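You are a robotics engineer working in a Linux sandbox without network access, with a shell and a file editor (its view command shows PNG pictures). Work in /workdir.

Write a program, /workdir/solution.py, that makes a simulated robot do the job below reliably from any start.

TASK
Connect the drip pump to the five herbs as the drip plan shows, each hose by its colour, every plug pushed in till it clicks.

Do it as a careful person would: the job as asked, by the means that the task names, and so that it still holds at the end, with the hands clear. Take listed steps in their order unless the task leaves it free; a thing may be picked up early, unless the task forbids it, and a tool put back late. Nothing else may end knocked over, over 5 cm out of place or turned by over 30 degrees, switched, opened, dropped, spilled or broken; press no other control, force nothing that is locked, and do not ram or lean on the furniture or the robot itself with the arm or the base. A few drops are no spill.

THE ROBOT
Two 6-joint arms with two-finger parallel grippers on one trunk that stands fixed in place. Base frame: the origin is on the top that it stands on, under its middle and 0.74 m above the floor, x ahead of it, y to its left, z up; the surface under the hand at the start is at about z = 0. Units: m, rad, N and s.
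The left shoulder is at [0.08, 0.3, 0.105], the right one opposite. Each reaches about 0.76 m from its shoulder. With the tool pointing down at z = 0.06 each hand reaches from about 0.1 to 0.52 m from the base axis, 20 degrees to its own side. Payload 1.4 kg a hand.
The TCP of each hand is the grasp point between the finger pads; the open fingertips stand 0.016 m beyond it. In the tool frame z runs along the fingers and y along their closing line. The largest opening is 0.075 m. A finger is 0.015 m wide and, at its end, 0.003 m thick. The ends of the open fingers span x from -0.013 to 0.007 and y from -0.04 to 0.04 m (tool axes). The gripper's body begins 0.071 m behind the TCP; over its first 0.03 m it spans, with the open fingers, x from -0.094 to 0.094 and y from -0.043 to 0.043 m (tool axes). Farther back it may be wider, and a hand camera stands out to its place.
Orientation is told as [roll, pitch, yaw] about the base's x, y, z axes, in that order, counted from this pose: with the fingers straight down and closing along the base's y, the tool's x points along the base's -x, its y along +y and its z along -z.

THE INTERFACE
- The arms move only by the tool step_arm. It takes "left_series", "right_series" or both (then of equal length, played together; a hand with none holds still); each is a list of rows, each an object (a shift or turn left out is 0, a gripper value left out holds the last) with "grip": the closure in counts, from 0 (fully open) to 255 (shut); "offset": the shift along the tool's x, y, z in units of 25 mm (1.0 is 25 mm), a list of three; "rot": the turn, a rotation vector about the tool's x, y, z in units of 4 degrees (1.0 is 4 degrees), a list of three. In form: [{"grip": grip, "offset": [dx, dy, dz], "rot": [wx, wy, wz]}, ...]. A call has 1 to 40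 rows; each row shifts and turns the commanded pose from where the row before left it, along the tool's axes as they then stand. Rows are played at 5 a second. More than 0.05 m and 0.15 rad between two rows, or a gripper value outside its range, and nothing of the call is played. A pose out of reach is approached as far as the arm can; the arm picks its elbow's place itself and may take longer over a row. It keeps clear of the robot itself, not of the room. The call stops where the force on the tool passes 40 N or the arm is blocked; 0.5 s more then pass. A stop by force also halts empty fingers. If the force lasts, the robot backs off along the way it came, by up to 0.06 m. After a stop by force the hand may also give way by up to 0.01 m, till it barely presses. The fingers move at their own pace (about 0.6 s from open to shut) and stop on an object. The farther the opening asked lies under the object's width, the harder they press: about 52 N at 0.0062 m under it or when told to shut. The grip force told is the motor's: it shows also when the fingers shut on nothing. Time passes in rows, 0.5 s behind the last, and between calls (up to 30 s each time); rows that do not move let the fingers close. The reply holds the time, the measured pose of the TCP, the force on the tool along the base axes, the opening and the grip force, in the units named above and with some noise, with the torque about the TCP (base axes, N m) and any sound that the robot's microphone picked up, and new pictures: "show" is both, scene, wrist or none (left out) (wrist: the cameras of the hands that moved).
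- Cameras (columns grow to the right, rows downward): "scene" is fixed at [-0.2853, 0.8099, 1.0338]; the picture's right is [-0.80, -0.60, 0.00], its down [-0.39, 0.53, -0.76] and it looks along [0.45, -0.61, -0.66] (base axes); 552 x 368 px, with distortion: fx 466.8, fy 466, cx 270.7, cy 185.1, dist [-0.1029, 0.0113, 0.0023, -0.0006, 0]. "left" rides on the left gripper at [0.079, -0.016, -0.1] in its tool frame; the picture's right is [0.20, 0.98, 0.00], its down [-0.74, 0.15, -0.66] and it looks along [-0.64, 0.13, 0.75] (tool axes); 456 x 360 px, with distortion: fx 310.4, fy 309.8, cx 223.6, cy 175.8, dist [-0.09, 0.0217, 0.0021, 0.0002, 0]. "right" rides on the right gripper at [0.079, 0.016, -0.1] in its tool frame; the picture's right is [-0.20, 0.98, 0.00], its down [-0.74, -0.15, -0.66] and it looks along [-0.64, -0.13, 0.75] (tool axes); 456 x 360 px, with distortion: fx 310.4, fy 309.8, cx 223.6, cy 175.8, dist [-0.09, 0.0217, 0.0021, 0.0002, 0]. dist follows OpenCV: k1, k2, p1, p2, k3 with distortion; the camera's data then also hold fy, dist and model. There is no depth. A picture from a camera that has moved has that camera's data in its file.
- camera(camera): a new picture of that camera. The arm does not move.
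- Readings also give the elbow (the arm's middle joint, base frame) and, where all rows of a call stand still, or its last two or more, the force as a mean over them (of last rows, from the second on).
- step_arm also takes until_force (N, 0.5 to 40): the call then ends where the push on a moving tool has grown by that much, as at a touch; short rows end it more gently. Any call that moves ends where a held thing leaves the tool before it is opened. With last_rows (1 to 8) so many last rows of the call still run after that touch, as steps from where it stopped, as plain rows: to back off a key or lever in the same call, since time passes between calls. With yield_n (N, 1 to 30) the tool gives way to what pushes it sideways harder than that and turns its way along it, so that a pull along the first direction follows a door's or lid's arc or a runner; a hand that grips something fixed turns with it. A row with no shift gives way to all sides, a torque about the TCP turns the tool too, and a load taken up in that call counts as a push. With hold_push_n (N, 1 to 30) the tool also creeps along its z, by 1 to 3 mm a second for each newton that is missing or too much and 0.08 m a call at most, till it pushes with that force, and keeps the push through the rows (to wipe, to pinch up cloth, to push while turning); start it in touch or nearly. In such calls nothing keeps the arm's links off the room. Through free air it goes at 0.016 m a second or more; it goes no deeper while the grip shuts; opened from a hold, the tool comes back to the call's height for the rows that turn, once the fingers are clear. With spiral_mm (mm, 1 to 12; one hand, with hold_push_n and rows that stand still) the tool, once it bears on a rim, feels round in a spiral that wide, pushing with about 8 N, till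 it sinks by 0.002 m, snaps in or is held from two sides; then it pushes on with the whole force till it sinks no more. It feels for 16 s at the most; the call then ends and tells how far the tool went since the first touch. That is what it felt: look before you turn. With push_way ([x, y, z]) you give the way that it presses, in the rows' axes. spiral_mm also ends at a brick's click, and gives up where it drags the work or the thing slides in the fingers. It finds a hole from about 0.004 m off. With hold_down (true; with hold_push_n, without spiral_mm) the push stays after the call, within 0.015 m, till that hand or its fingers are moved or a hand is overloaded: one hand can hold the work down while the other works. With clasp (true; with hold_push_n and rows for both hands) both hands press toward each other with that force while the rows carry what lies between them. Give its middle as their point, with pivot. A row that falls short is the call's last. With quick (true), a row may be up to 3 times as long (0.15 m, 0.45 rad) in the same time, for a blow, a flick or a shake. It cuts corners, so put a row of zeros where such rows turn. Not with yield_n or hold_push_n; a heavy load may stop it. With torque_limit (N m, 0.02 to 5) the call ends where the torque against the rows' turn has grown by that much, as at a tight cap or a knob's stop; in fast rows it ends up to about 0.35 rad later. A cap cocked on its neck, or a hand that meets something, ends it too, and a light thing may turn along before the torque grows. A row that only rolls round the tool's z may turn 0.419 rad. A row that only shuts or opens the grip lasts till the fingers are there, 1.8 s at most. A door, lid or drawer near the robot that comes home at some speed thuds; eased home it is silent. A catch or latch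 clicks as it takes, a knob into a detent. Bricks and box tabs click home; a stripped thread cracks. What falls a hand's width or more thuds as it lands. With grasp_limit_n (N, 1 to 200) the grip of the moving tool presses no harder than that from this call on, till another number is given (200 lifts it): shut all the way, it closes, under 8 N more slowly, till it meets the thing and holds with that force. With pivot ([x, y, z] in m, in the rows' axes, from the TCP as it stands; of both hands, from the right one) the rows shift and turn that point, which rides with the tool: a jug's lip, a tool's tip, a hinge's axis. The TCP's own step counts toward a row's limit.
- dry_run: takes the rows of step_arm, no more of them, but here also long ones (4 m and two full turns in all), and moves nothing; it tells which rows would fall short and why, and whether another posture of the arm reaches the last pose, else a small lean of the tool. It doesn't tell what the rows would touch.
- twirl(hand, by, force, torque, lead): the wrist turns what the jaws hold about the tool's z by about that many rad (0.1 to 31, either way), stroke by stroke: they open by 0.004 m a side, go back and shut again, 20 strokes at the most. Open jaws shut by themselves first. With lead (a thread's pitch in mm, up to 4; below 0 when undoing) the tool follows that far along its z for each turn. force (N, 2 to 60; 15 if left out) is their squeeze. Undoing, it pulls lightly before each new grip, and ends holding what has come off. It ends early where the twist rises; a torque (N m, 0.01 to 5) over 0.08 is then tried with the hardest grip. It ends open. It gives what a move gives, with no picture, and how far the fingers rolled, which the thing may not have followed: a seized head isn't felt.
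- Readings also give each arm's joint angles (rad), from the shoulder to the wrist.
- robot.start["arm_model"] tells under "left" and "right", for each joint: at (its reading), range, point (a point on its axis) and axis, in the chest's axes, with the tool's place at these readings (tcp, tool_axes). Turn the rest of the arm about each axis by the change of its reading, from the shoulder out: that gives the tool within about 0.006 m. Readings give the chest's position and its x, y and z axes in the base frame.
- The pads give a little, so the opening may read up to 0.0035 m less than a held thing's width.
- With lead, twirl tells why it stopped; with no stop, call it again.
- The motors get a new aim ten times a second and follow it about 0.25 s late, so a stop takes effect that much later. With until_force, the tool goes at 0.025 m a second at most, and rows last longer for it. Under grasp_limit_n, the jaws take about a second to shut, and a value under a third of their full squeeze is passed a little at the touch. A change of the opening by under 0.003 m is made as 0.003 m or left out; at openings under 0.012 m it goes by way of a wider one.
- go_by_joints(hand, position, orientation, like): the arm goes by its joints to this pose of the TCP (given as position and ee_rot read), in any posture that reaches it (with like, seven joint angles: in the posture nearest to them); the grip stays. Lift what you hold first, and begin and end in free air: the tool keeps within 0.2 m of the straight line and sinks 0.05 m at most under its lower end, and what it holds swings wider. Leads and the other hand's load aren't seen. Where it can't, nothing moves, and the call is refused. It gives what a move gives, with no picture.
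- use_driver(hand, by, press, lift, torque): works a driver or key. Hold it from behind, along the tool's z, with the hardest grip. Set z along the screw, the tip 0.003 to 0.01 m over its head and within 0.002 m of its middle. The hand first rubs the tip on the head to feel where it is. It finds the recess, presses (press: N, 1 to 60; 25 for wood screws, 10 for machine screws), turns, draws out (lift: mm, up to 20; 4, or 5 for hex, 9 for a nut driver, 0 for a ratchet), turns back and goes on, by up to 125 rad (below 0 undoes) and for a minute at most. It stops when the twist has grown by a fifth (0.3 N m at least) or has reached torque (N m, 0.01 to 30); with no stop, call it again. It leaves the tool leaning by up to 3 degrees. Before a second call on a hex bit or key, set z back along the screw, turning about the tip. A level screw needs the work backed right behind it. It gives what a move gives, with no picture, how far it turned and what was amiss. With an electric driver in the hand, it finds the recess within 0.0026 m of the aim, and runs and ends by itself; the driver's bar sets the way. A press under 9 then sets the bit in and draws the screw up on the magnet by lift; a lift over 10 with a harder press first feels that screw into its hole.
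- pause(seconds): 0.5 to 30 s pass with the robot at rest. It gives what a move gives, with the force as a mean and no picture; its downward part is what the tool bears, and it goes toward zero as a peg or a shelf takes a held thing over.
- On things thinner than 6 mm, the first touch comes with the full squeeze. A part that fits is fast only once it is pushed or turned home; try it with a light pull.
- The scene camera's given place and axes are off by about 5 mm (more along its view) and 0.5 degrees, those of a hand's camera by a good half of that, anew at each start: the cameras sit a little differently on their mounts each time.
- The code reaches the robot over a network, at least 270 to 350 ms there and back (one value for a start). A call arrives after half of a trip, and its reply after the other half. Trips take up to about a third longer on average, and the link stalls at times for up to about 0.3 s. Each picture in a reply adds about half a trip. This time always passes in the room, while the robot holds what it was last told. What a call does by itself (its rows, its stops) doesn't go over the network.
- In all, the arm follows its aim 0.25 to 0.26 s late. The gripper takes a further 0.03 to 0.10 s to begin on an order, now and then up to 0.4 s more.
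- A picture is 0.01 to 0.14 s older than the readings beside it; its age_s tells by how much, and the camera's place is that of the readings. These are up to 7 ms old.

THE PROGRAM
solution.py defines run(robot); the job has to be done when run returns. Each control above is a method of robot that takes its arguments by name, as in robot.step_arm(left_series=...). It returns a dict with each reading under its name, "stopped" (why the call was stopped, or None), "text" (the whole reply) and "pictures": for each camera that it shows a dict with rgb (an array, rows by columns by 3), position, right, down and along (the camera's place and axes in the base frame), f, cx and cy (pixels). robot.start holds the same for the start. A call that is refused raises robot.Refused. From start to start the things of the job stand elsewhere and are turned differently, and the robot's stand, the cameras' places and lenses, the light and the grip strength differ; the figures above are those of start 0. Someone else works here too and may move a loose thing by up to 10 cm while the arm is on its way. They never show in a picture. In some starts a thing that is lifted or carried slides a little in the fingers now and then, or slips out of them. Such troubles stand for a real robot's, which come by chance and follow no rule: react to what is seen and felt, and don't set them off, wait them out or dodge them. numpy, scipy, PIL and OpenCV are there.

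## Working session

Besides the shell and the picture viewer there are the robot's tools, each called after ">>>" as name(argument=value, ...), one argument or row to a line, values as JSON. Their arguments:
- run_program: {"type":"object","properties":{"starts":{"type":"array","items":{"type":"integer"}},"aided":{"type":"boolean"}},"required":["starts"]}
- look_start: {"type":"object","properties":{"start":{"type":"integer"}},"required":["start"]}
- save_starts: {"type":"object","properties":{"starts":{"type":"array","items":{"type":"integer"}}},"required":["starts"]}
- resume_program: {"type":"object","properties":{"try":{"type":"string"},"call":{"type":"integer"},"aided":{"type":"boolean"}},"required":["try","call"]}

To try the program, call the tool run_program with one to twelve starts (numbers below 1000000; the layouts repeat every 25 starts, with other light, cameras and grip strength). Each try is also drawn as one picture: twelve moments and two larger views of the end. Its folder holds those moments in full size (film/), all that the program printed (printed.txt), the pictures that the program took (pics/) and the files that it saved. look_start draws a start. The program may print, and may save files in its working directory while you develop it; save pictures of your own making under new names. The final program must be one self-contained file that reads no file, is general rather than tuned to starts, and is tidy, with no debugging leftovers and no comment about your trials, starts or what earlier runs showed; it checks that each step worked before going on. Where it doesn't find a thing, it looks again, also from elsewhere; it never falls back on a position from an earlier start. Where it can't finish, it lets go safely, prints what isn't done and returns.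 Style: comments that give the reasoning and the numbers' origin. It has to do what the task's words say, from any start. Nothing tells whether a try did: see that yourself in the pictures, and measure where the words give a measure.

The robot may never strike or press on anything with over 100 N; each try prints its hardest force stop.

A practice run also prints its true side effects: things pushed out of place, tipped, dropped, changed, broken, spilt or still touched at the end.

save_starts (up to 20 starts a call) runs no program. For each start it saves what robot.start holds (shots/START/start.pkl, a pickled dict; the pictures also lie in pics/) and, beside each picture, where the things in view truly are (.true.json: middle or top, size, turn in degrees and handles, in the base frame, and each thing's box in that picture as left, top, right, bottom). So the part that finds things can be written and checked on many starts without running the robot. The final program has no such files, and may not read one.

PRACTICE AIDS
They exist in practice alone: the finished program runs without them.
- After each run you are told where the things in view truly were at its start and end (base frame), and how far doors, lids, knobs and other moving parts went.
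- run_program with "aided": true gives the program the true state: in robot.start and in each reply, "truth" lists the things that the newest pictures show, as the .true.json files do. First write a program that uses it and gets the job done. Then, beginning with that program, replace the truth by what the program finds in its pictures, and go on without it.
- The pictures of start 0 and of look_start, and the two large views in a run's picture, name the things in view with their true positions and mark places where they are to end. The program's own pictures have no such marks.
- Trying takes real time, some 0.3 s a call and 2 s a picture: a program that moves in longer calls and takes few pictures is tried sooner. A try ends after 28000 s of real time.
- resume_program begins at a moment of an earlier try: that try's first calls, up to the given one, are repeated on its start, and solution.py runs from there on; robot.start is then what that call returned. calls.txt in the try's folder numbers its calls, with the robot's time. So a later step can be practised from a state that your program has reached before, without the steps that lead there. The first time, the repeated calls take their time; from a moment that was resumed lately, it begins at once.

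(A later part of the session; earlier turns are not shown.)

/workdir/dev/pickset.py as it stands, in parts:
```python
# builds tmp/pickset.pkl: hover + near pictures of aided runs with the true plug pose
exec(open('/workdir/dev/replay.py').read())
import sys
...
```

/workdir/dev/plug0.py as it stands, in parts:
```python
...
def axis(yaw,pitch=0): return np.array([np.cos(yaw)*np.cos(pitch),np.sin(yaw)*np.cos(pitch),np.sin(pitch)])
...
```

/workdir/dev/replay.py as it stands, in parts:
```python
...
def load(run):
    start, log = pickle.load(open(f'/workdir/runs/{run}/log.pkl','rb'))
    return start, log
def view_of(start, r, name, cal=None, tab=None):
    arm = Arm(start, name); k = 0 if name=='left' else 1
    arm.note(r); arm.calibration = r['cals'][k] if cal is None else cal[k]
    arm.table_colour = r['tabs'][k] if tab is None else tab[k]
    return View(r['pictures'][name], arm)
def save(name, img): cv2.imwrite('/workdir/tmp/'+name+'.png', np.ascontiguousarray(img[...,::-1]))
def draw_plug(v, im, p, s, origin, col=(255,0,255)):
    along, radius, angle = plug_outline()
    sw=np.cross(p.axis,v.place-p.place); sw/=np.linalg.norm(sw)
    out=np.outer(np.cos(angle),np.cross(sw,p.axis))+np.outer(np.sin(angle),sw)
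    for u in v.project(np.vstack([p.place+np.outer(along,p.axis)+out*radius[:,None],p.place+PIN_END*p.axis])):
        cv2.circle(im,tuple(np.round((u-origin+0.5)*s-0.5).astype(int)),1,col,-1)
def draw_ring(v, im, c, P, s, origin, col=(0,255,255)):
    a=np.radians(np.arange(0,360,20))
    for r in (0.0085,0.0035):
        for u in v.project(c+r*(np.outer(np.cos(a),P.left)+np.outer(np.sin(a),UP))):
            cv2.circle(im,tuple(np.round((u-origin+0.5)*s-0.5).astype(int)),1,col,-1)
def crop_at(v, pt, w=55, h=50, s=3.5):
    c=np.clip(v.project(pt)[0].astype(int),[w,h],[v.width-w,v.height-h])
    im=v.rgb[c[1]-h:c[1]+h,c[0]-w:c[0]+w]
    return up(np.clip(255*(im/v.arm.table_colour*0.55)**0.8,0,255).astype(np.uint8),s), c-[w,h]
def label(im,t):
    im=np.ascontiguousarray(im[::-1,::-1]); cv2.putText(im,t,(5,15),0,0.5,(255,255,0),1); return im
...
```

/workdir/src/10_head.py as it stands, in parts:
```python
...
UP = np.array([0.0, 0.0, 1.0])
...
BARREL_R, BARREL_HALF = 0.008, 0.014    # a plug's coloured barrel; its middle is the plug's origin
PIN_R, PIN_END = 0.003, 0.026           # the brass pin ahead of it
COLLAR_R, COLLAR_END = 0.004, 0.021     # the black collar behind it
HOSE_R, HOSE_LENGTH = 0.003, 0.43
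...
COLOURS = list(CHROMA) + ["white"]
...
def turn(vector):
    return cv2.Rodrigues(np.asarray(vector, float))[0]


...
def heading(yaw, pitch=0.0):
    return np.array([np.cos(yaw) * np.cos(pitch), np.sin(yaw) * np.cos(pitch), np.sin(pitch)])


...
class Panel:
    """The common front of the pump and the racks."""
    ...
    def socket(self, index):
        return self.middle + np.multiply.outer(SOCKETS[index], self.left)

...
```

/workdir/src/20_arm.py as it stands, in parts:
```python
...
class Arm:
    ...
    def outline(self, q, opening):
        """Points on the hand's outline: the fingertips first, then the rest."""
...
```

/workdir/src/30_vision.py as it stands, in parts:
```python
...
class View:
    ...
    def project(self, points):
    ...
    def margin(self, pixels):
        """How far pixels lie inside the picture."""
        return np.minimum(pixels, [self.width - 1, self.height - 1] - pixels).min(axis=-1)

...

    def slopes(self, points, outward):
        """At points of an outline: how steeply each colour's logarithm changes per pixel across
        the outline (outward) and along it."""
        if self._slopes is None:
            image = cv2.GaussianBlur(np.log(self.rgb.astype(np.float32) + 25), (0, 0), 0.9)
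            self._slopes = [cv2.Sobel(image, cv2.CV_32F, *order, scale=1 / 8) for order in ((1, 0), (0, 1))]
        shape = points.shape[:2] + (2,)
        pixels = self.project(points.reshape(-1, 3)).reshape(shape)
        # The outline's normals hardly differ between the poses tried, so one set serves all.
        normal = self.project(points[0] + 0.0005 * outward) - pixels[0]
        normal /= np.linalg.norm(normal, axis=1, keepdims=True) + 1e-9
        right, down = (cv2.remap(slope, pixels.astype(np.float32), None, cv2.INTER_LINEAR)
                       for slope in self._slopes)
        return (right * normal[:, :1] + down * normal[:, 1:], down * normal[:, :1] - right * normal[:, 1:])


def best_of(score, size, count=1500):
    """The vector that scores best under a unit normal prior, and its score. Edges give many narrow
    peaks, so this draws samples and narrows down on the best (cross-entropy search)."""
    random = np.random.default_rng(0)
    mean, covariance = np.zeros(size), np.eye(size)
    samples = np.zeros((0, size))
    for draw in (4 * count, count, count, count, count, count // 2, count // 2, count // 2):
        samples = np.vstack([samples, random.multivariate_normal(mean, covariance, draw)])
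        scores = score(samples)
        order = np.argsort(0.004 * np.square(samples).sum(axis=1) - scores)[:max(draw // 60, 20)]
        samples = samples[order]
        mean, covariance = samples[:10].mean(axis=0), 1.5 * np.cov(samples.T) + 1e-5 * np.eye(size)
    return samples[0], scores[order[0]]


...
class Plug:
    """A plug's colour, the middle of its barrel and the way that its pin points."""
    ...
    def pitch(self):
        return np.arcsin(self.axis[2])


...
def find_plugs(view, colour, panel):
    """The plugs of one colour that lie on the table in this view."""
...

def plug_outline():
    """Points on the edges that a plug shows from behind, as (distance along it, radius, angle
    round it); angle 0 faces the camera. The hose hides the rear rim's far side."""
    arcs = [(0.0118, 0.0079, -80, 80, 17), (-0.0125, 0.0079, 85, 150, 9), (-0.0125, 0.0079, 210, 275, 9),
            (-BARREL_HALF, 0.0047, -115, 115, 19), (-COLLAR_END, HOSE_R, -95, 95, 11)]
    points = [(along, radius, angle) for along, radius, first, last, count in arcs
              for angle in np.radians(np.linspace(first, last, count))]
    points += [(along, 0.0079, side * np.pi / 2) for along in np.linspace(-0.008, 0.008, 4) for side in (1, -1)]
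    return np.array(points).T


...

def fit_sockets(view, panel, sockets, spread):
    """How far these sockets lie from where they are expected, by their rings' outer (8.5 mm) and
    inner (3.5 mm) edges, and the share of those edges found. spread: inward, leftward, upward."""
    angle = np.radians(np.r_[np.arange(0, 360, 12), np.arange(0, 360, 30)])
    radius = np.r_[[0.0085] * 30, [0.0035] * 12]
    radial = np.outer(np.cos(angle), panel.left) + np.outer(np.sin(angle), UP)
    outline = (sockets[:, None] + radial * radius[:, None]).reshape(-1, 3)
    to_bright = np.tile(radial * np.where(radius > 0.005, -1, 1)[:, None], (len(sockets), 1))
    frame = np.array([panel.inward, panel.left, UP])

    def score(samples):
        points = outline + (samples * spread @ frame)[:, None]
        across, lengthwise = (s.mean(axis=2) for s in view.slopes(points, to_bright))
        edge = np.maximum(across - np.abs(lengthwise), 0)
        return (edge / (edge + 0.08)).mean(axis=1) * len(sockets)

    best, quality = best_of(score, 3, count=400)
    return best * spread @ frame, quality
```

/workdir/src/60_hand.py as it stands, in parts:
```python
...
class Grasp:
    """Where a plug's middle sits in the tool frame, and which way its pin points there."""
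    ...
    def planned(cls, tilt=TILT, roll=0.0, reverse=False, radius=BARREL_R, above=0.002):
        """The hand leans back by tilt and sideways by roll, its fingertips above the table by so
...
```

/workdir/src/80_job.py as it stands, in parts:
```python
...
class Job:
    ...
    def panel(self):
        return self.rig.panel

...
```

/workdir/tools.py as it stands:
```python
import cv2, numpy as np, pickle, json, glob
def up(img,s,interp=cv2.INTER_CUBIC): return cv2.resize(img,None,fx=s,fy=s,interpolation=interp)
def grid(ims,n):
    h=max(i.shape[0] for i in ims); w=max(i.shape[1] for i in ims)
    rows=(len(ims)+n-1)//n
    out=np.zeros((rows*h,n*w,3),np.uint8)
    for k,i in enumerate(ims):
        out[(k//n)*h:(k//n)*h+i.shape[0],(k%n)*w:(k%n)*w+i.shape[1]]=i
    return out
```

```bash
cd /workdir && python - <<'EOF'
import re
s=open('src/30_vision.py').read()
a=s.index("    def slopes(self, points, outward):"); b=s.index("def best_of(")
s=s[:a]+'''    def slopes(self, points, tangents):
        """At points of an outline, for each pose tried: how steeply each colour's logarithm changes
        per pixel across the outline (toward its right in the picture) and along it."""
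        if self._slopes is None:
            image = cv2.GaussianBlur(np.log(self.rgb.astype(np.float32) + 25), (0, 0), 0.9)
            self._slopes = [cv2.Sobel(image, cv2.CV_32F, *order, scale=1 / 8) for order in ((1, 0), (0, 1))]
        pixels = self.project(points.reshape(-1, 3)).reshape(points.shape[:2] + (2,))
        # The outline's direction hardly differs between the poses tried, so one set serves all.
        way = self.project(points[0] + 0.0005 * tangents) - pixels[0]
        way /= np.linalg.norm(way, axis=1, keepdims=True) + 1e-9
        right, down = (cv2.remap(slope, pixels.astype(np.float32), None, cv2.INTER_LINEAR)
                       for slope in self._slopes)
        return down * way[:, :1] - right * way[:, 1:], right * way[:, :1] + down * way[:, 1:]


'''+s[b:]
a=s.index("def plug_outline():"); b=s.index("def fit_sockets(")
s=s[:a]+'''def plug_outline(slope):
    """The edges that a plug shows from behind, where slope is the tangent of the angle between the
    line of sight and its axis. For each point: distance along the plug, radius, angle round it
    (0 faces the camera), whether it lies on the eight-sided barrel, and whether it runs lengthwise."""
    def arc(first, last, count):
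        return np.radians(np.linspace(first, last, count))

    sides = (-np.pi / 2, np.pi / 2)
    # The barrel's ends are bevelled; a steep view has the inner edge as its outline.
    points = [(*((0.0138, 0.0064) if slope * np.cos(a) > 0.72 else (0.0115, BARREL_R)), a, 1, 0)
              for a in arc(-75, 75, 15)]
    points += [(*((-0.014, 0.0064) if slope * np.cos(a) < -0.89 else (-0.0122, BARREL_R)), a * side, 1, 0)
               for a in arc(100, 145 if slope < 0.6 else 125, 7) for side in (1, -1)]
    points += [(along, BARREL_R, a, 1, 1) for along in np.linspace(-0.009, 0.009, 6) for a in sides]
    # The collar is a black cone.
    points += [(-BARREL_HALF, 0.0047, a, 0, 0) for a in arc(-105, 105, 17)]
    points += [(-COLLAR_END, HOSE_R, a, 0, 0) for a in arc(-90, 90, 11)]
    if slope > 0.75:                    # the pin shows over the barrel
        points += [(PIN_END - 0.001, 0.0022, a, 0, 0) for a in arc(-70, 70, 9)]
        points += [(along, 0.0027, a, 0, 1) for along in (0.022, 0.0235) for a in sides]
    return np.array(points).T


def fit_plug(view, guess, spread):
    """A plug's pose from a close view from behind, by its edges, as the hand's shadow spoils its
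    colour. spread is how far it may be from the guess: along, across, up, in yaw and in pitch."""
    frame = turn(guess.yaw * UP) @ turn([0, -guess.pitch, 0])
    sight = guess.place - view.place
    sideways = np.cross(sight, guess.axis)
    along, radius, angle, barrel, lengthwise = plug_outline(np.linalg.norm(sideways) / max(sight @ guess.axis, 1e-3))
    sideways /= np.linalg.norm(sideways)
    outward = np.outer(np.cos(angle), np.cross(sideways, guess.axis)) + np.outer(np.sin(angle), sideways)
    tangents = np.where(lengthwise[:, None], guess.axis, np.cross(guess.axis, outward))
    around = np.arctan2(outward @ frame[:, 2], outward @ frame[:, 1])

    def poses(samples):
        change = samples[:, :5] * spread
        return guess.place + change[:, :3] @ frame.T, heading(change[:, 3], change[:, 4]).T @ frame.T

    def score(samples):
        places, axes = poses(samples)
        off_flat = (around + np.pi / 8 + 0.25 * samples[:, 5:]) % (np.pi / 4) - np.pi / 8   # it may be rolled
        eight = np.where(lengthwise, np.cos(np.pi / 8 - np.abs(off_flat)), np.cos(np.pi / 8) / np.cos(off_flat))
        square = outward - (axes @ outward.T)[..., None] * axes[:, None]
        points = (places[:, None] + axes[:, None] * along[:, None]
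                  + square * (radius * np.where(barrel, eight, 1))[..., None])
        # Shadows and gloss change only the brightness, so for a coloured plug that counts less.
        across, parallel = (np.linalg.norm(s - DIM * (guess.colour != "white") * s.mean(axis=2, keepdims=True), axis=2)
                            for s in view.slopes(points, tangents))
        edge = np.maximum(across - parallel, 0)
        return (edge / (edge + HALF)).mean(axis=1)

    best, quality = best_of(score, 6)
    places, axes = poses(best[None])
    plug = Plug(guess.colour, places[0], axes[0])
    plug.quality = quality
    return plug


DIM, HALF = 0.5, 0.06


'''+s[b:]
s=s.replace('''    to_bright = np.tile(radial * np.where(radius > 0.005, -1, 1)[:, None], (len(sockets), 1))
''','''    # Both edges are followed with the bright metal on the right.
    tangents = np.tile(np.cross(panel.inward, radial) * np.where(radius > 0.005, 1, -1)[:, None], (len(sockets), 1))
''').replace("view.slopes(points, to_bright)","view.slopes(points, tangents)")
open('src/30_vision.py','w').write(s)
s=open('src/10_head.py').read()
s=s.replace("COLLAR_R, COLLAR_END = 0.004, 0.021     #","COLLAR_R, COLLAR_END = 0.004, 0.0218    #")
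open('src/10_head.py','w').write(s)
s=open('dev/replay.py').read()
a=s.index("def draw_plug"); b=s.index("def draw_ring")
s=s[:a]+'''def draw_plug(v, im, p, s, origin, col=(255,0,255)):
    si=p.place-v.place; sw=np.cross(si,p.axis)
    along, radius, angle, barrel, _ = plug_outline(np.linalg.norm(sw)/max(si@p.axis,1e-3)); sw/=np.linalg.norm(sw)
    radius=radius*np.where(barrel,0.96,1)
    out=np.outer(np.cos(angle),np.cross(sw,p.axis))+np.outer(np.sin(angle),sw)
    for u in v.project(np.vstack([p.place+np.outer(along,p.axis)+out*radius[:,None],p.place+PIN_END*p.axis])):
        cv2.circle(im,tuple(np.round((u-origin+0.5)*s-0.5).astype(int)),1,col,-1)
'''+s[b:]
open('dev/replay.py','w').write(s)
EOF
cat > tmp/a.py <<'EOF'
exec(open('/workdir/dev/replay.py').read())
import time
items=pickle.load(open('/workdir/tmp/pickset.pkl','rb'))
data=[]
for k,it in enumerate(items):
    h=view_of(it['start'],it['hover'],it['name']); n=view_of(it['start'],it['near'],it['name'])
    ps=find_plugs(h,it['colour'],Panel(*it['hover']['panel']))
    if not ps: continue
    p=min(ps,key=lambda p:np.linalg.norm(p.place-n.tool[0]))
    if np.linalg.norm(p.place-n.tool[0])>0.05 or p.axis@(p.place-h.place)<0: continue
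    data.append((k,it,h,n,p))
for DIM,HALF in ((0,0.08),(0.5,0.06),(0.8,0.04)):
    R=[]; ims=[]; t0=time.time()
    for k,it,h,n,p in data:
        f=fit_plug(h,p,np.array([0.003,0.0015,0.0015,0.08,0.12]))
        tilt=np.degrees(np.arccos(-h.tool[1][2,2]))
        R.append((k,tilt,it['t'].get('tilt',90)-90,np.degrees(f.pitch),f.quality,f.place[2]*1000))
        if DIM==0.5 and len(ims)<24 and k%2==0:
            im,o=crop_at(h,f.place,45,55,3); draw_plug(h,im,f,3,o); ims.append(label(im,'%d t%.0f p %.0f %.1f q%.2f'%R[-1][:5]))
    R=np.array(R); print(DIM,HALF,time.time()-t0)
    for m in (R[:,1]<33,R[:,1]>33):
        e=R[m,3]-R[m,2]; print(' n',m.sum(),'pitch err med %.1f mad %.1f'%(np.median(e),np.median(np.abs(e-np.median(e)))),np.round(e),'q %.2f'%R[m,4].mean())
    if ims: save('p',grid(ims,8))
print(R[:,2])
it=pickle.load(open('/workdir/tmp/lowset.pkl','rb'))[3]; v=view_of(it['start'],it['r'],it['name']); P=Panel(*it['r']['panel'])
i=np.argmin(np.linalg.norm(P.socket(slice(None))-v.tool[0],axis=1)); print(fit_sockets(v,P,P.socket(i)[None],np.array([0.001,0.003,0.003])))
EOF
python tmp/a.py
```

```text
0 0.08 16.668014526367188
 n 14 pitch err med -0.2 mad 0.4 [ 1. -0. -0. -1. -0.  0.  0. -0.  0.  1. -0. -0. -1.  2.] q 0.55
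 n 35 pitch err med -0.1 mad 0.9 [-1. -0.  2. -2. -1.  1. -0. -0. -0. -0.  1.  2. -3. -2. -0.  1.  1. -1. -0.  1.  1.  1.  1.  0. -1. -1. -1.  0. -0. -0.  2.  1.  0.  2.  2.] q 0.58
0.5 0.06 15.72732400894165
 n 14 pitch err med -0.6 mad 0.4 [ 0. -0. -1. -0. -1.  0.  0. -1. -1.  1. -1. -1. -1.  2.] q 0.58
 n 35 pitch err med -0.3 mad 0.9 [-1.  1.  0. -2. -1.  1. -0. -0. -1. -0.  1.  2. -3. -2. -1.  1.  1. -1. -1.  0.  1. -0.  1. -0. -2. -1. -1. -2. -1. -0.  2.  1.  0.  1.  2.] q 0.60
0.8 0.04 15.659307718276978
 n 14 pitch err med -0.3 mad 0.6 [-0.  0. -1. -0. -1.  0. -0. -1. -1.  0. -1. -1. -2.  2.] q 0.67
 n 35 pitch err med -0.4 mad 0.8 [ -2.   0.  -0.  -3.  -1.   0.  -0.  -0.  -1.  -1.   1.   1.  -3.  -3.  -1.   1.   0.  -3.  -1.  -0.   1.  -1.   0.  -0.  -2.  -1.  -1. -11.  -1.  -1.   3.   1.   0.   1.  -0.] q 0.66
[  0.   0.   0.   0.   0.   0.  -3.   0.   0.   0.  -1.   0.   0.  -1.  -2.   2.   1.   0.   0.   0.   2.   0.   0.   0.  -2.   0. -10.   0.   0.   0.  -8. -19.   0.   0.  -7.  -1.   0.   0.   0.
   0.   0.   0.   0.   0.  -5.   0.   0.   0.   0.]
(array([ 0.00033484,  0.00051104, -0.0001923 ]), np.float64(0.6890511514124468))
```

View /workdir/tmp/p.png

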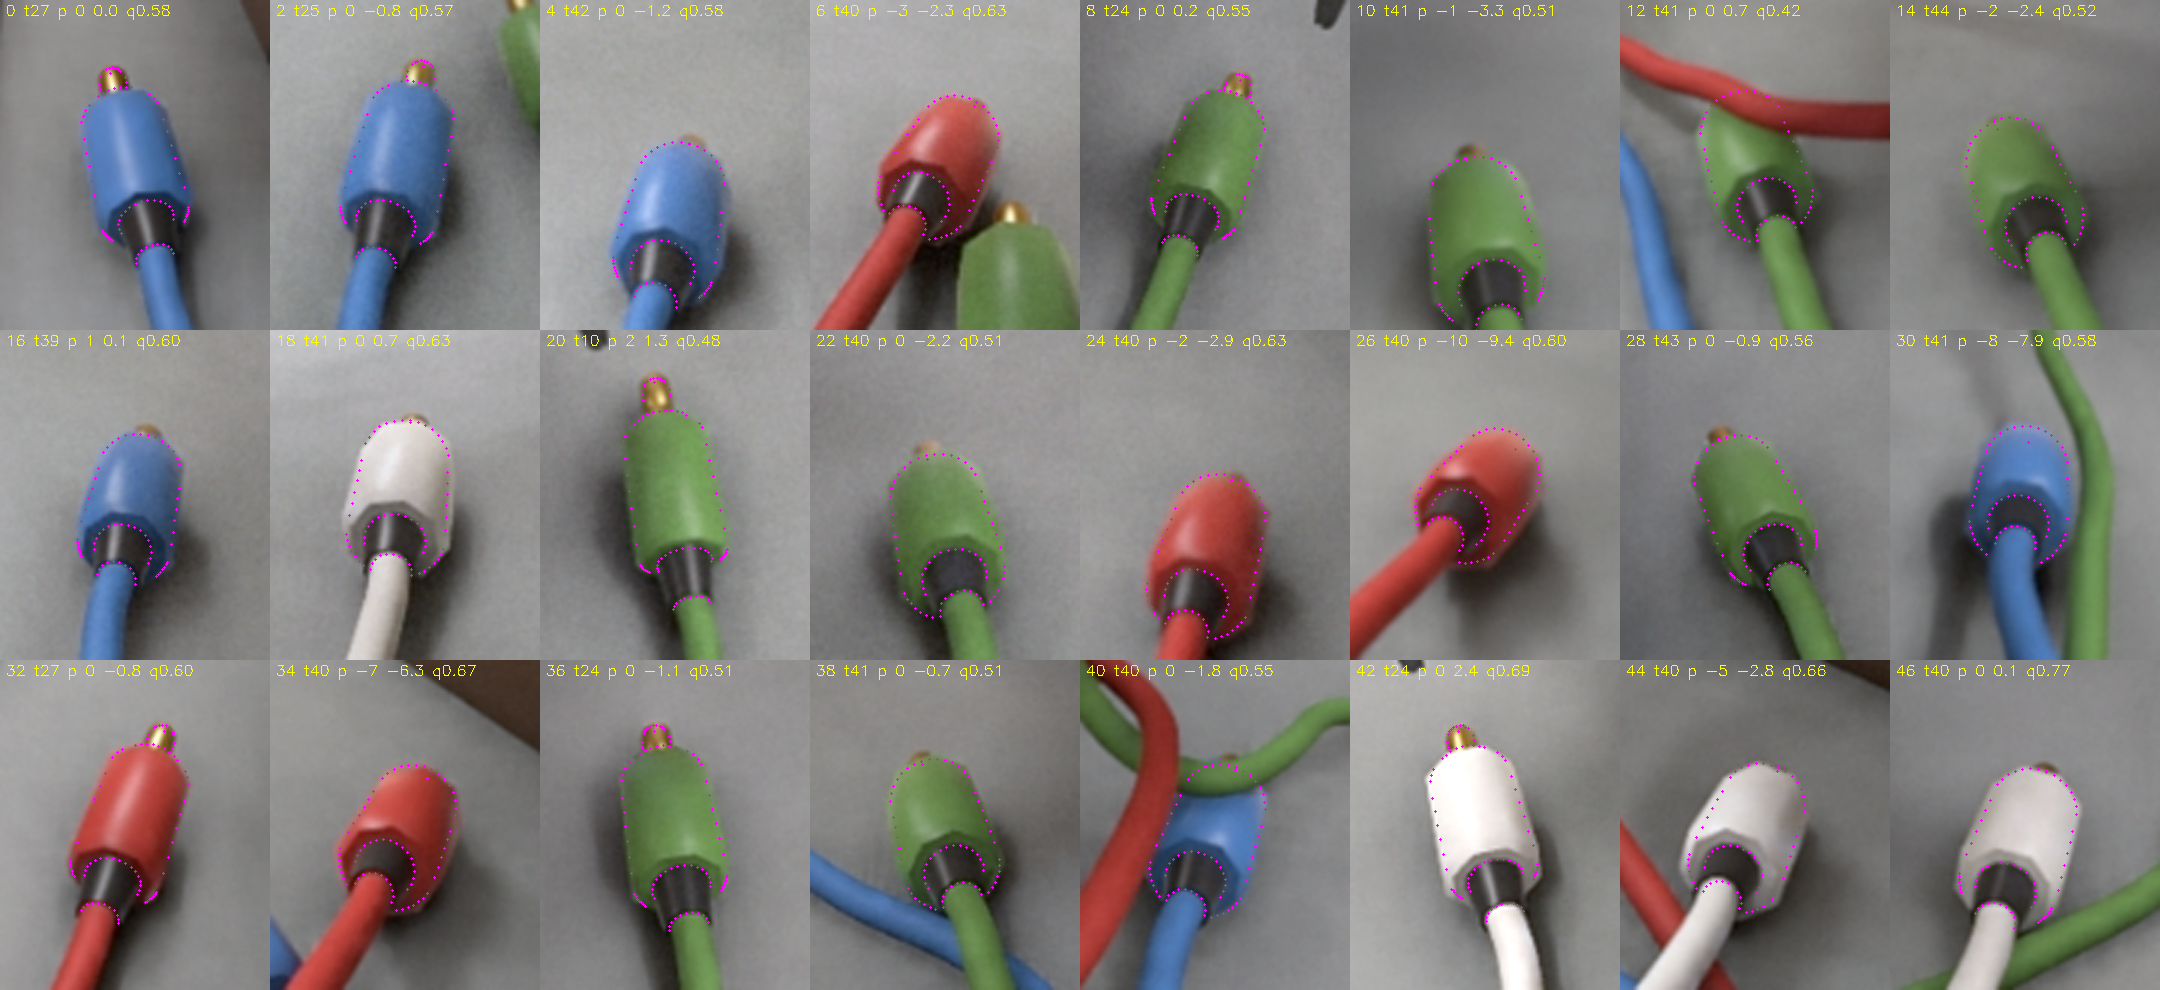

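```bash
cd /workdir && cat > tmp/a.py <<'EOF'
exec(open('/workdir/dev/replay.py').read())
items=pickle.load(open('/workdir/tmp/pickset.pkl','rb'))
DIM,HALF=0,0.08
R=[]
for k,it in enumerate(items):
    h=view_of(it['start'],it['hover'],it['name']); n=view_of(it['start'],it['near'],it['name'])
    ps=find_plugs(h,it['colour'],Panel(*it['hover']['panel']))
    if not ps: continue
    p=min(ps,key=lambda p:np.linalg.norm(p.place-n.tool[0]))
    if np.linalg.norm(p.place-n.tool[0])>0.05 or p.axis@(p.place-h.place)<0: continue
    f=fit_plug(h,p,np.array([0.003,0.0015,0.0015,0.08,0.12]))
    g=fit_plug(n,f,np.array([0.002,0.0015,0.0015,0.03,0.05]))
    fr=turn(f.yaw*UP)
    R.append((k,np.degrees(np.arccos(-h.tool[1][2,2])),it['t'].get('tilt',90)-90,np.degrees(f.pitch),np.degrees(g.pitch),g.quality,*((g.place-f.place)@fr*1000),f.place[2]*1000,it['t']['centre'][2]*1000))
R=np.array(R)
for m in (R[:,1]<33,R[:,1]>33):
    e=R[m,4]-R[m,2]; print(' n',m.sum(),'near pitch err',np.round(e),'q %.2f min %.2f'%(R[m,5].mean(),R[m,5].min()))
    print('  near-hover',np.round(R[m,6:9].mean(0),1),np.round(R[m,6:9].std(0),1),' z hover',np.round(R[m,9]-R[m,10]))
items=pickle.load(open('/workdir/tmp/lowset.pkl','rb'))
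for DIM,HALF in ((0,0.08),(0.5,0.06),(0,0.04)):
  R=[];ims=[]
  for k,it in enumerate(items):
    v=view_of(it['start'],it['r'],it['name']); P=Panel(*it['r']['panel'])
    tp=np.radians(it['t'].get('tilt',90)-90)
    guess=Grasp.planned().plug(it['colour'],v.tool)
    if abs(tp-guess.pitch)>0.2: continue
    f=fit_plug(v,guess,np.array([0.003,0.001,0.002,0.015,0.06]))
    R.append((k,np.degrees(tp),np.degrees(f.pitch-tp),f.quality,COLOURS.index(it['colour'])))
    if DIM==0 and HALF==0.08 and len(ims)<24:
        im,o=crop_at(v,f.place,34,34,4); draw_plug(v,im,f,4,o); ims.append(label(im,'%d p %.0f err %.1f q%.2f'%R[-1][:4]))
  R=np.array(R); print(DIM,HALF,np.round(R[:,2]),'q %.2f'%R[:,3].mean())
  if ims: save('p',grid(ims,8))
EOF
python tmp/a.py
```

```text
 n 14 near pitch err [-0. -2. -1. -2. -1.  0. -0. -0.  0.  2. -1. -0. -2.  2.] q 0.58 min 0.49
  near-hover [-0.4  0.6  0.3] [0.8 0.7 0.8]  z hover [-1. -0. -0.  0.  1.  0. -0.  0.  1.  0.  0.  1. -0.  1.]
 n 35 near pitch err [-3. -1.  1. -1. -3. -0. -2. -2.  0. -2.  0.  1. -2. -2. -1. -1.  1. -2. -1. -1.  4.  1. -2.  0. -3. -1.  2.  2.  1. -6. -2.  1.  1.  1. -1.] q 0.56 min 0.20
  near-hover [-0.1 -0.2  0.5] [1.3 1.6 0.9]  z hover [-1.  2. -0. -1.  0.  1. -0. -0. -0.  1.  1.  1. -1. -1. -0. -2. -0. -1.  0.  0. -4.  1. -2. -0. -1.  1. -1.  1.  0.  1. -2.  3.  1.  2.  2.]
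0 0.08 [-5. -0. -4. -5. -5. -5. -5. -4. -6. -3. -1. -1. -7. -7. -1. -5. -4. -5.  2. -4. -4. -6. -6. -5.  0. -4. -4. -6.  2. -5. -5. -2. -0.  0. -0.  0. -1. -1. -7.] q 0.53
0.5 0.06 [-5.  0. -4. -5. -5. -5. -5. -4. -6. -2. -1. -0. -7. -7. -1. -2. -4.  1.  1. -4. -4. -5. -6. -5. -0. -4. -4. -6.  2. -5. -5. -2. -0.  0. -2.  1. -1.  0. -5.] q 0.51
0 0.04 [-5. -0. -4. -5. -7. -5. -5. -4. -6. -3. -1. -0. -7. -8. -1. -5. -4. -5.  2. -5. -4. -6. -5. -5. -0. -4. -5. -6.  2. -5. -5. -0.  0.  0. -2.  1. -0.  0. -7.] q 0.66
```

View /workdir/tmp/p.png

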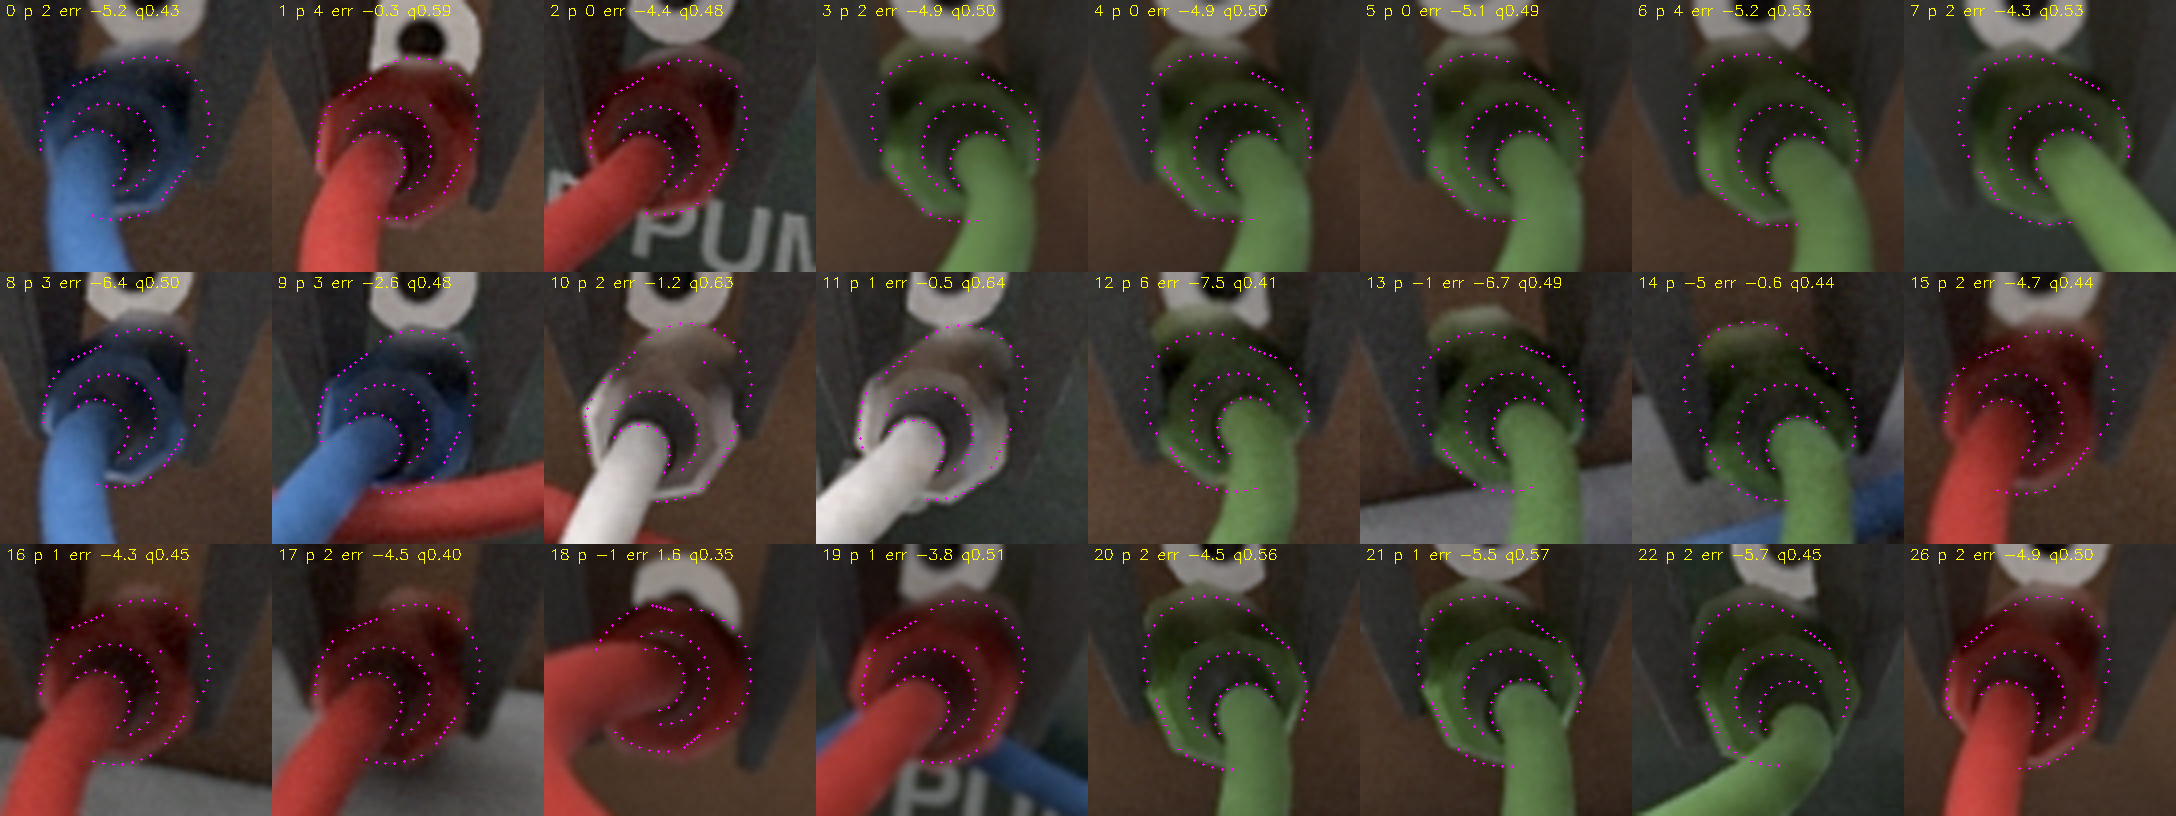

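```bash
cd /workdir && ls runs/022_start5 | head -20; ls runs/022_start5/film | head -20
python - <<'EOF'
s=open('/workdir/src/30_vision.py').read()
a=s.index("def plug_outline("); b=s.index("def fit_sockets(")
s=s[:a]+'''def plug_outline(slope, held):
    """The edges that a plug shows from behind, where slope is the tangent of the angle between the
    line of sight and its axis. For each point: distance along the plug, radius, angle round it
    (0 faces the camera), whether it lies on the eight-sided barrel, and whether it runs lengthwise."""
    def arc(first, last, count):
        return np.radians(np.linspace(first, last, count))

    # The collar is a black cone.
    points = [(-BARREL_HALF, 0.0047, a, 0, 0) for a in arc(-105, 105, 17)]
    points += [(-COLLAR_END, HOSE_R, a, 0, 0) for a in arc(-90, 90, 11)]
    if held:                            # the glossy barrel mirrors the fingers; only its rear is clear
        return np.array(points + [(-0.0122, BARREL_R, a, 1, 0) for a in arc(0, 348, 30)]).T
    # The barrel's ends are bevelled; a steep view has the bevel's inner edge as its outline.
    points += [(*((0.0138, 0.0064) if slope * np.cos(a) > 0.72 else (0.0115, BARREL_R)), a, 1, 0)
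               for a in arc(-75, 75, 15)]
    points += [(*((-0.014, 0.0064) if slope * np.cos(a) < -0.89 else (-0.0122, BARREL_R)), a * side, 1, 0)
               for a in arc(100, 145 if slope < 0.6 else 125, 7) for side in (1, -1)]
    points += [(along, BARREL_R, a, 1, 1) for along in np.linspace(-0.009, 0.009, 6) for a in arc(-90, 90, 2)]
    if slope > 0.75:                    # the pin shows over the barrel
        points += [(PIN_END - 0.001, 0.0022, a, 0, 0) for a in arc(-70, 70, 9)]
        points += [(along, 0.0027, a, 0, 1) for along in (0.022, 0.0235) for a in arc(-90, 90, 2)]
    return np.array(points).T


def fit_plug(view, guess, spread, held=False):
    """A plug's pose from a close view from behind, by its edges, as the hand's shadow spoils its
    colour. spread is how far it may be from the guess: along, across, up, in yaw and in pitch.
    The result's quality is 0.45 to 0.7 for a plug in clear view and under 0.3 for none."""
    frame = turn(guess.yaw * UP) @ turn([0, -guess.pitch, 0])
    sight = guess.place - view.place
    sideways = np.cross(sight, guess.axis)
    along, radius, angle, barrel, lengthwise = plug_outline(
        np.linalg.norm(sideways) / max(sight @ guess.axis, 1e-3), held)
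    sideways /= np.linalg.norm(sideways)
    outward = np.outer(np.cos(angle), np.cross(sideways, guess.axis)) + np.outer(np.sin(angle), sideways)
    tangents = np.where(lengthwise[:, None], guess.axis, np.cross(guess.axis, outward))
    around = np.arctan2(outward @ frame[:, 2], outward @ frame[:, 1])

    def poses(samples):
        change = samples[:, :5] * spread
        return guess.place + change[:, :3] @ frame.T, heading(change[:, 3], change[:, 4]).T @ frame.T

    def score(samples):
        places, axes = poses(samples)
        # The sixth value rolls the barrel's eight flats.
        off_flat = (around + np.pi / 8 + 0.25 * samples[:, 5:]) % (np.pi / 4) - np.pi / 8
        eight = np.where(lengthwise, np.cos(np.pi / 8 - np.abs(off_flat)), np.cos(np.pi / 8) / np.cos(off_flat))
        square = outward - (axes @ outward.T)[..., None] * axes[:, None]
        points = (places[:, None] + axes[:, None] * along[:, None]
                  + square * (radius * np.where(barrel, eight, 1))[..., None])
        across, parallel = (np.linalg.norm(slope, axis=2) for slope in view.slopes(points, tangents))
        edge = np.maximum(across - parallel, 0)
        return (edge / (edge + 0.08)).mean(axis=1)

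    best, quality = best_of(score, 6)
    places, axes = poses(best[None])
    plug = Plug(guess.colour, places[0], axes[0])
    plug.quality = quality
    return plug


'''+s[b:]
open('/workdir/src/30_vision.py','w').write(s)
s=open('/workdir/dev/replay.py').read()
s=s.replace("def draw_plug(v, im, p, s, origin, col=(255,0,255)):","def draw_plug(v, im, p, s, origin, col=(255,0,255), held=False):").replace("max(si@p.axis,1e-3))","max(si@p.axis,1e-3),held)")
open('/workdir/dev/replay.py','w').write(s)
EOF
cat > tmp/a.py <<'EOF'
exec(open('/workdir/dev/replay.py').read())
items=pickle.load(open('/workdir/tmp/lowset.pkl','rb'))
R=[];ims=[]
for k,it in enumerate(items):
    v=view_of(it['start'],it['r'],it['name']); P=Panel(*it['r']['panel'])
    tp=np.radians(it['t'].get('tilt',90)-90)
    guess=Grasp.planned().plug(it['colour'],v.tool)
    guess.axis=heading(guess.yaw,tp)
    f=fit_plug(v,guess,np.array([0.003,0.001,0.002,0.015,0.01]),True)
    w=fit_plug(v,f,np.array([0.002,0.0005,0.001,0.015,0.15]),True)
    ww=fit_plug(v,guess,np.array([0.003,0.001,0.005,0.015,0.15]),True)
    mid=it['centre']-0.0035*guess.axis-[0.4305-P.middle[0],0,0]
    R.append((k,np.degrees(tp),np.degrees(w.pitch-tp),f.quality,w.quality,ww.quality,np.linalg.norm(ww.place-w.place)*1000,*(f.place-mid)*1000))
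    if len(ims)<24 and k>=8:
        im,o=crop_at(v,f.place,34,34,4); draw_plug(v,im,f,4,o,held=True); ims.append(label(im,'%d p %.0f err %.1f q%.2f'%R[-1][:4]))
R=np.array(R); print('pitch',np.round(R[:,2])); print('q',np.round(R[:,3],2)); print('gain',np.round(R[:,4]-R[:,3],2)); print('wide moves',np.round(R[:,6])); print('x',np.round(R[:,7])); print('z',np.round(R[:,9],1))
save('p',grid(ims,8))
EOF
python tmp/a.py
```

```text
calls.txt
film
film.png
log.pkl
pics
printed.txt
solution.py
00_0s.png
01_35s.png
02_70s.png
03_125s.png
04_187s.png
05_266s.png
06_345s.png
07_480s.png
08_664s.png
09_826s.png
10_967s.png
11_1119s.png
pitch [ 1.  2.  1.  0.  1.  2. -1.  1. -1.  1. -1. -1.  1.  0.  1.  2.  2.  2.  2. -0. -2. -0. -0.  1.  2.  1.  0.  2.  1. -1. -2.  4.  1. -4. -1. -1. -1. -4. -3. -4. -2. -2.]
q [0.4  0.48 0.44 0.41 0.41 0.42 0.45 0.43 0.45 0.43 0.57 0.59 0.35 0.45 0.4  0.4  0.39 0.38 0.38 0.47 0.49 0.5  0.38 0.48 0.48 0.4  0.47 0.41 0.49 0.5  0.42 0.41 0.39 0.41 0.58 0.57 0.53 0.54 0.57
 0.57 0.57 0.6 ]
gain [-0.    0.01  0.   -0.    0.    0.02  0.02  0.01  0.01  0.01  0.01  0.    0.01 -0.    0.01  0.01  0.01  0.    0.01  0.    0.    0.   -0.01 -0.   -0.02  0.    0.01  0.01  0.01  0.    0.01  0.02  0.01
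  0.02  0.01  0.    0.04  0.03  0.03  0.03  0.02  0.  ]
wide moves [12.  1.  2. 14. 14. 14. 15. 14. 16. 13.  6.  6. 11.  0.  0. 13.  1.  0.  4.  0. 17. 18.  9.  1.  1.  0.  0.  7.  1.  1. 16.  8. 12.  0.  2.  1.  2.  2.  1.  0. 10.  2.]
x [ 6.  7.  2. -2. -2. -6. -4.  2. -2.  4. -3. -2.  1. -2. -0. -2.  1. -1.  5.  6. -4. -5.  5. 14. 10. 11.  2.  3.  1.  2. -2. 13.  2.  2. -3. -3.  0.  6.  6.  4. -2. -1.]
z [ 0.4  0.7  1.   1.1  0.8  3.4  1.9  1.3  0.8  0.9  1.5  2.   0.5  1.8  1.6  0.8  1.2  1.5  0.8 -0.9  0.8  2.3 -2.5 -3.3  1.7  1.5  1.8  1.   2.4  1.5  0.6 -2.3  1.2  1.4  2.1  2.   1.3  0.4 -0.5
 -0.3  3.2  3.4]
```

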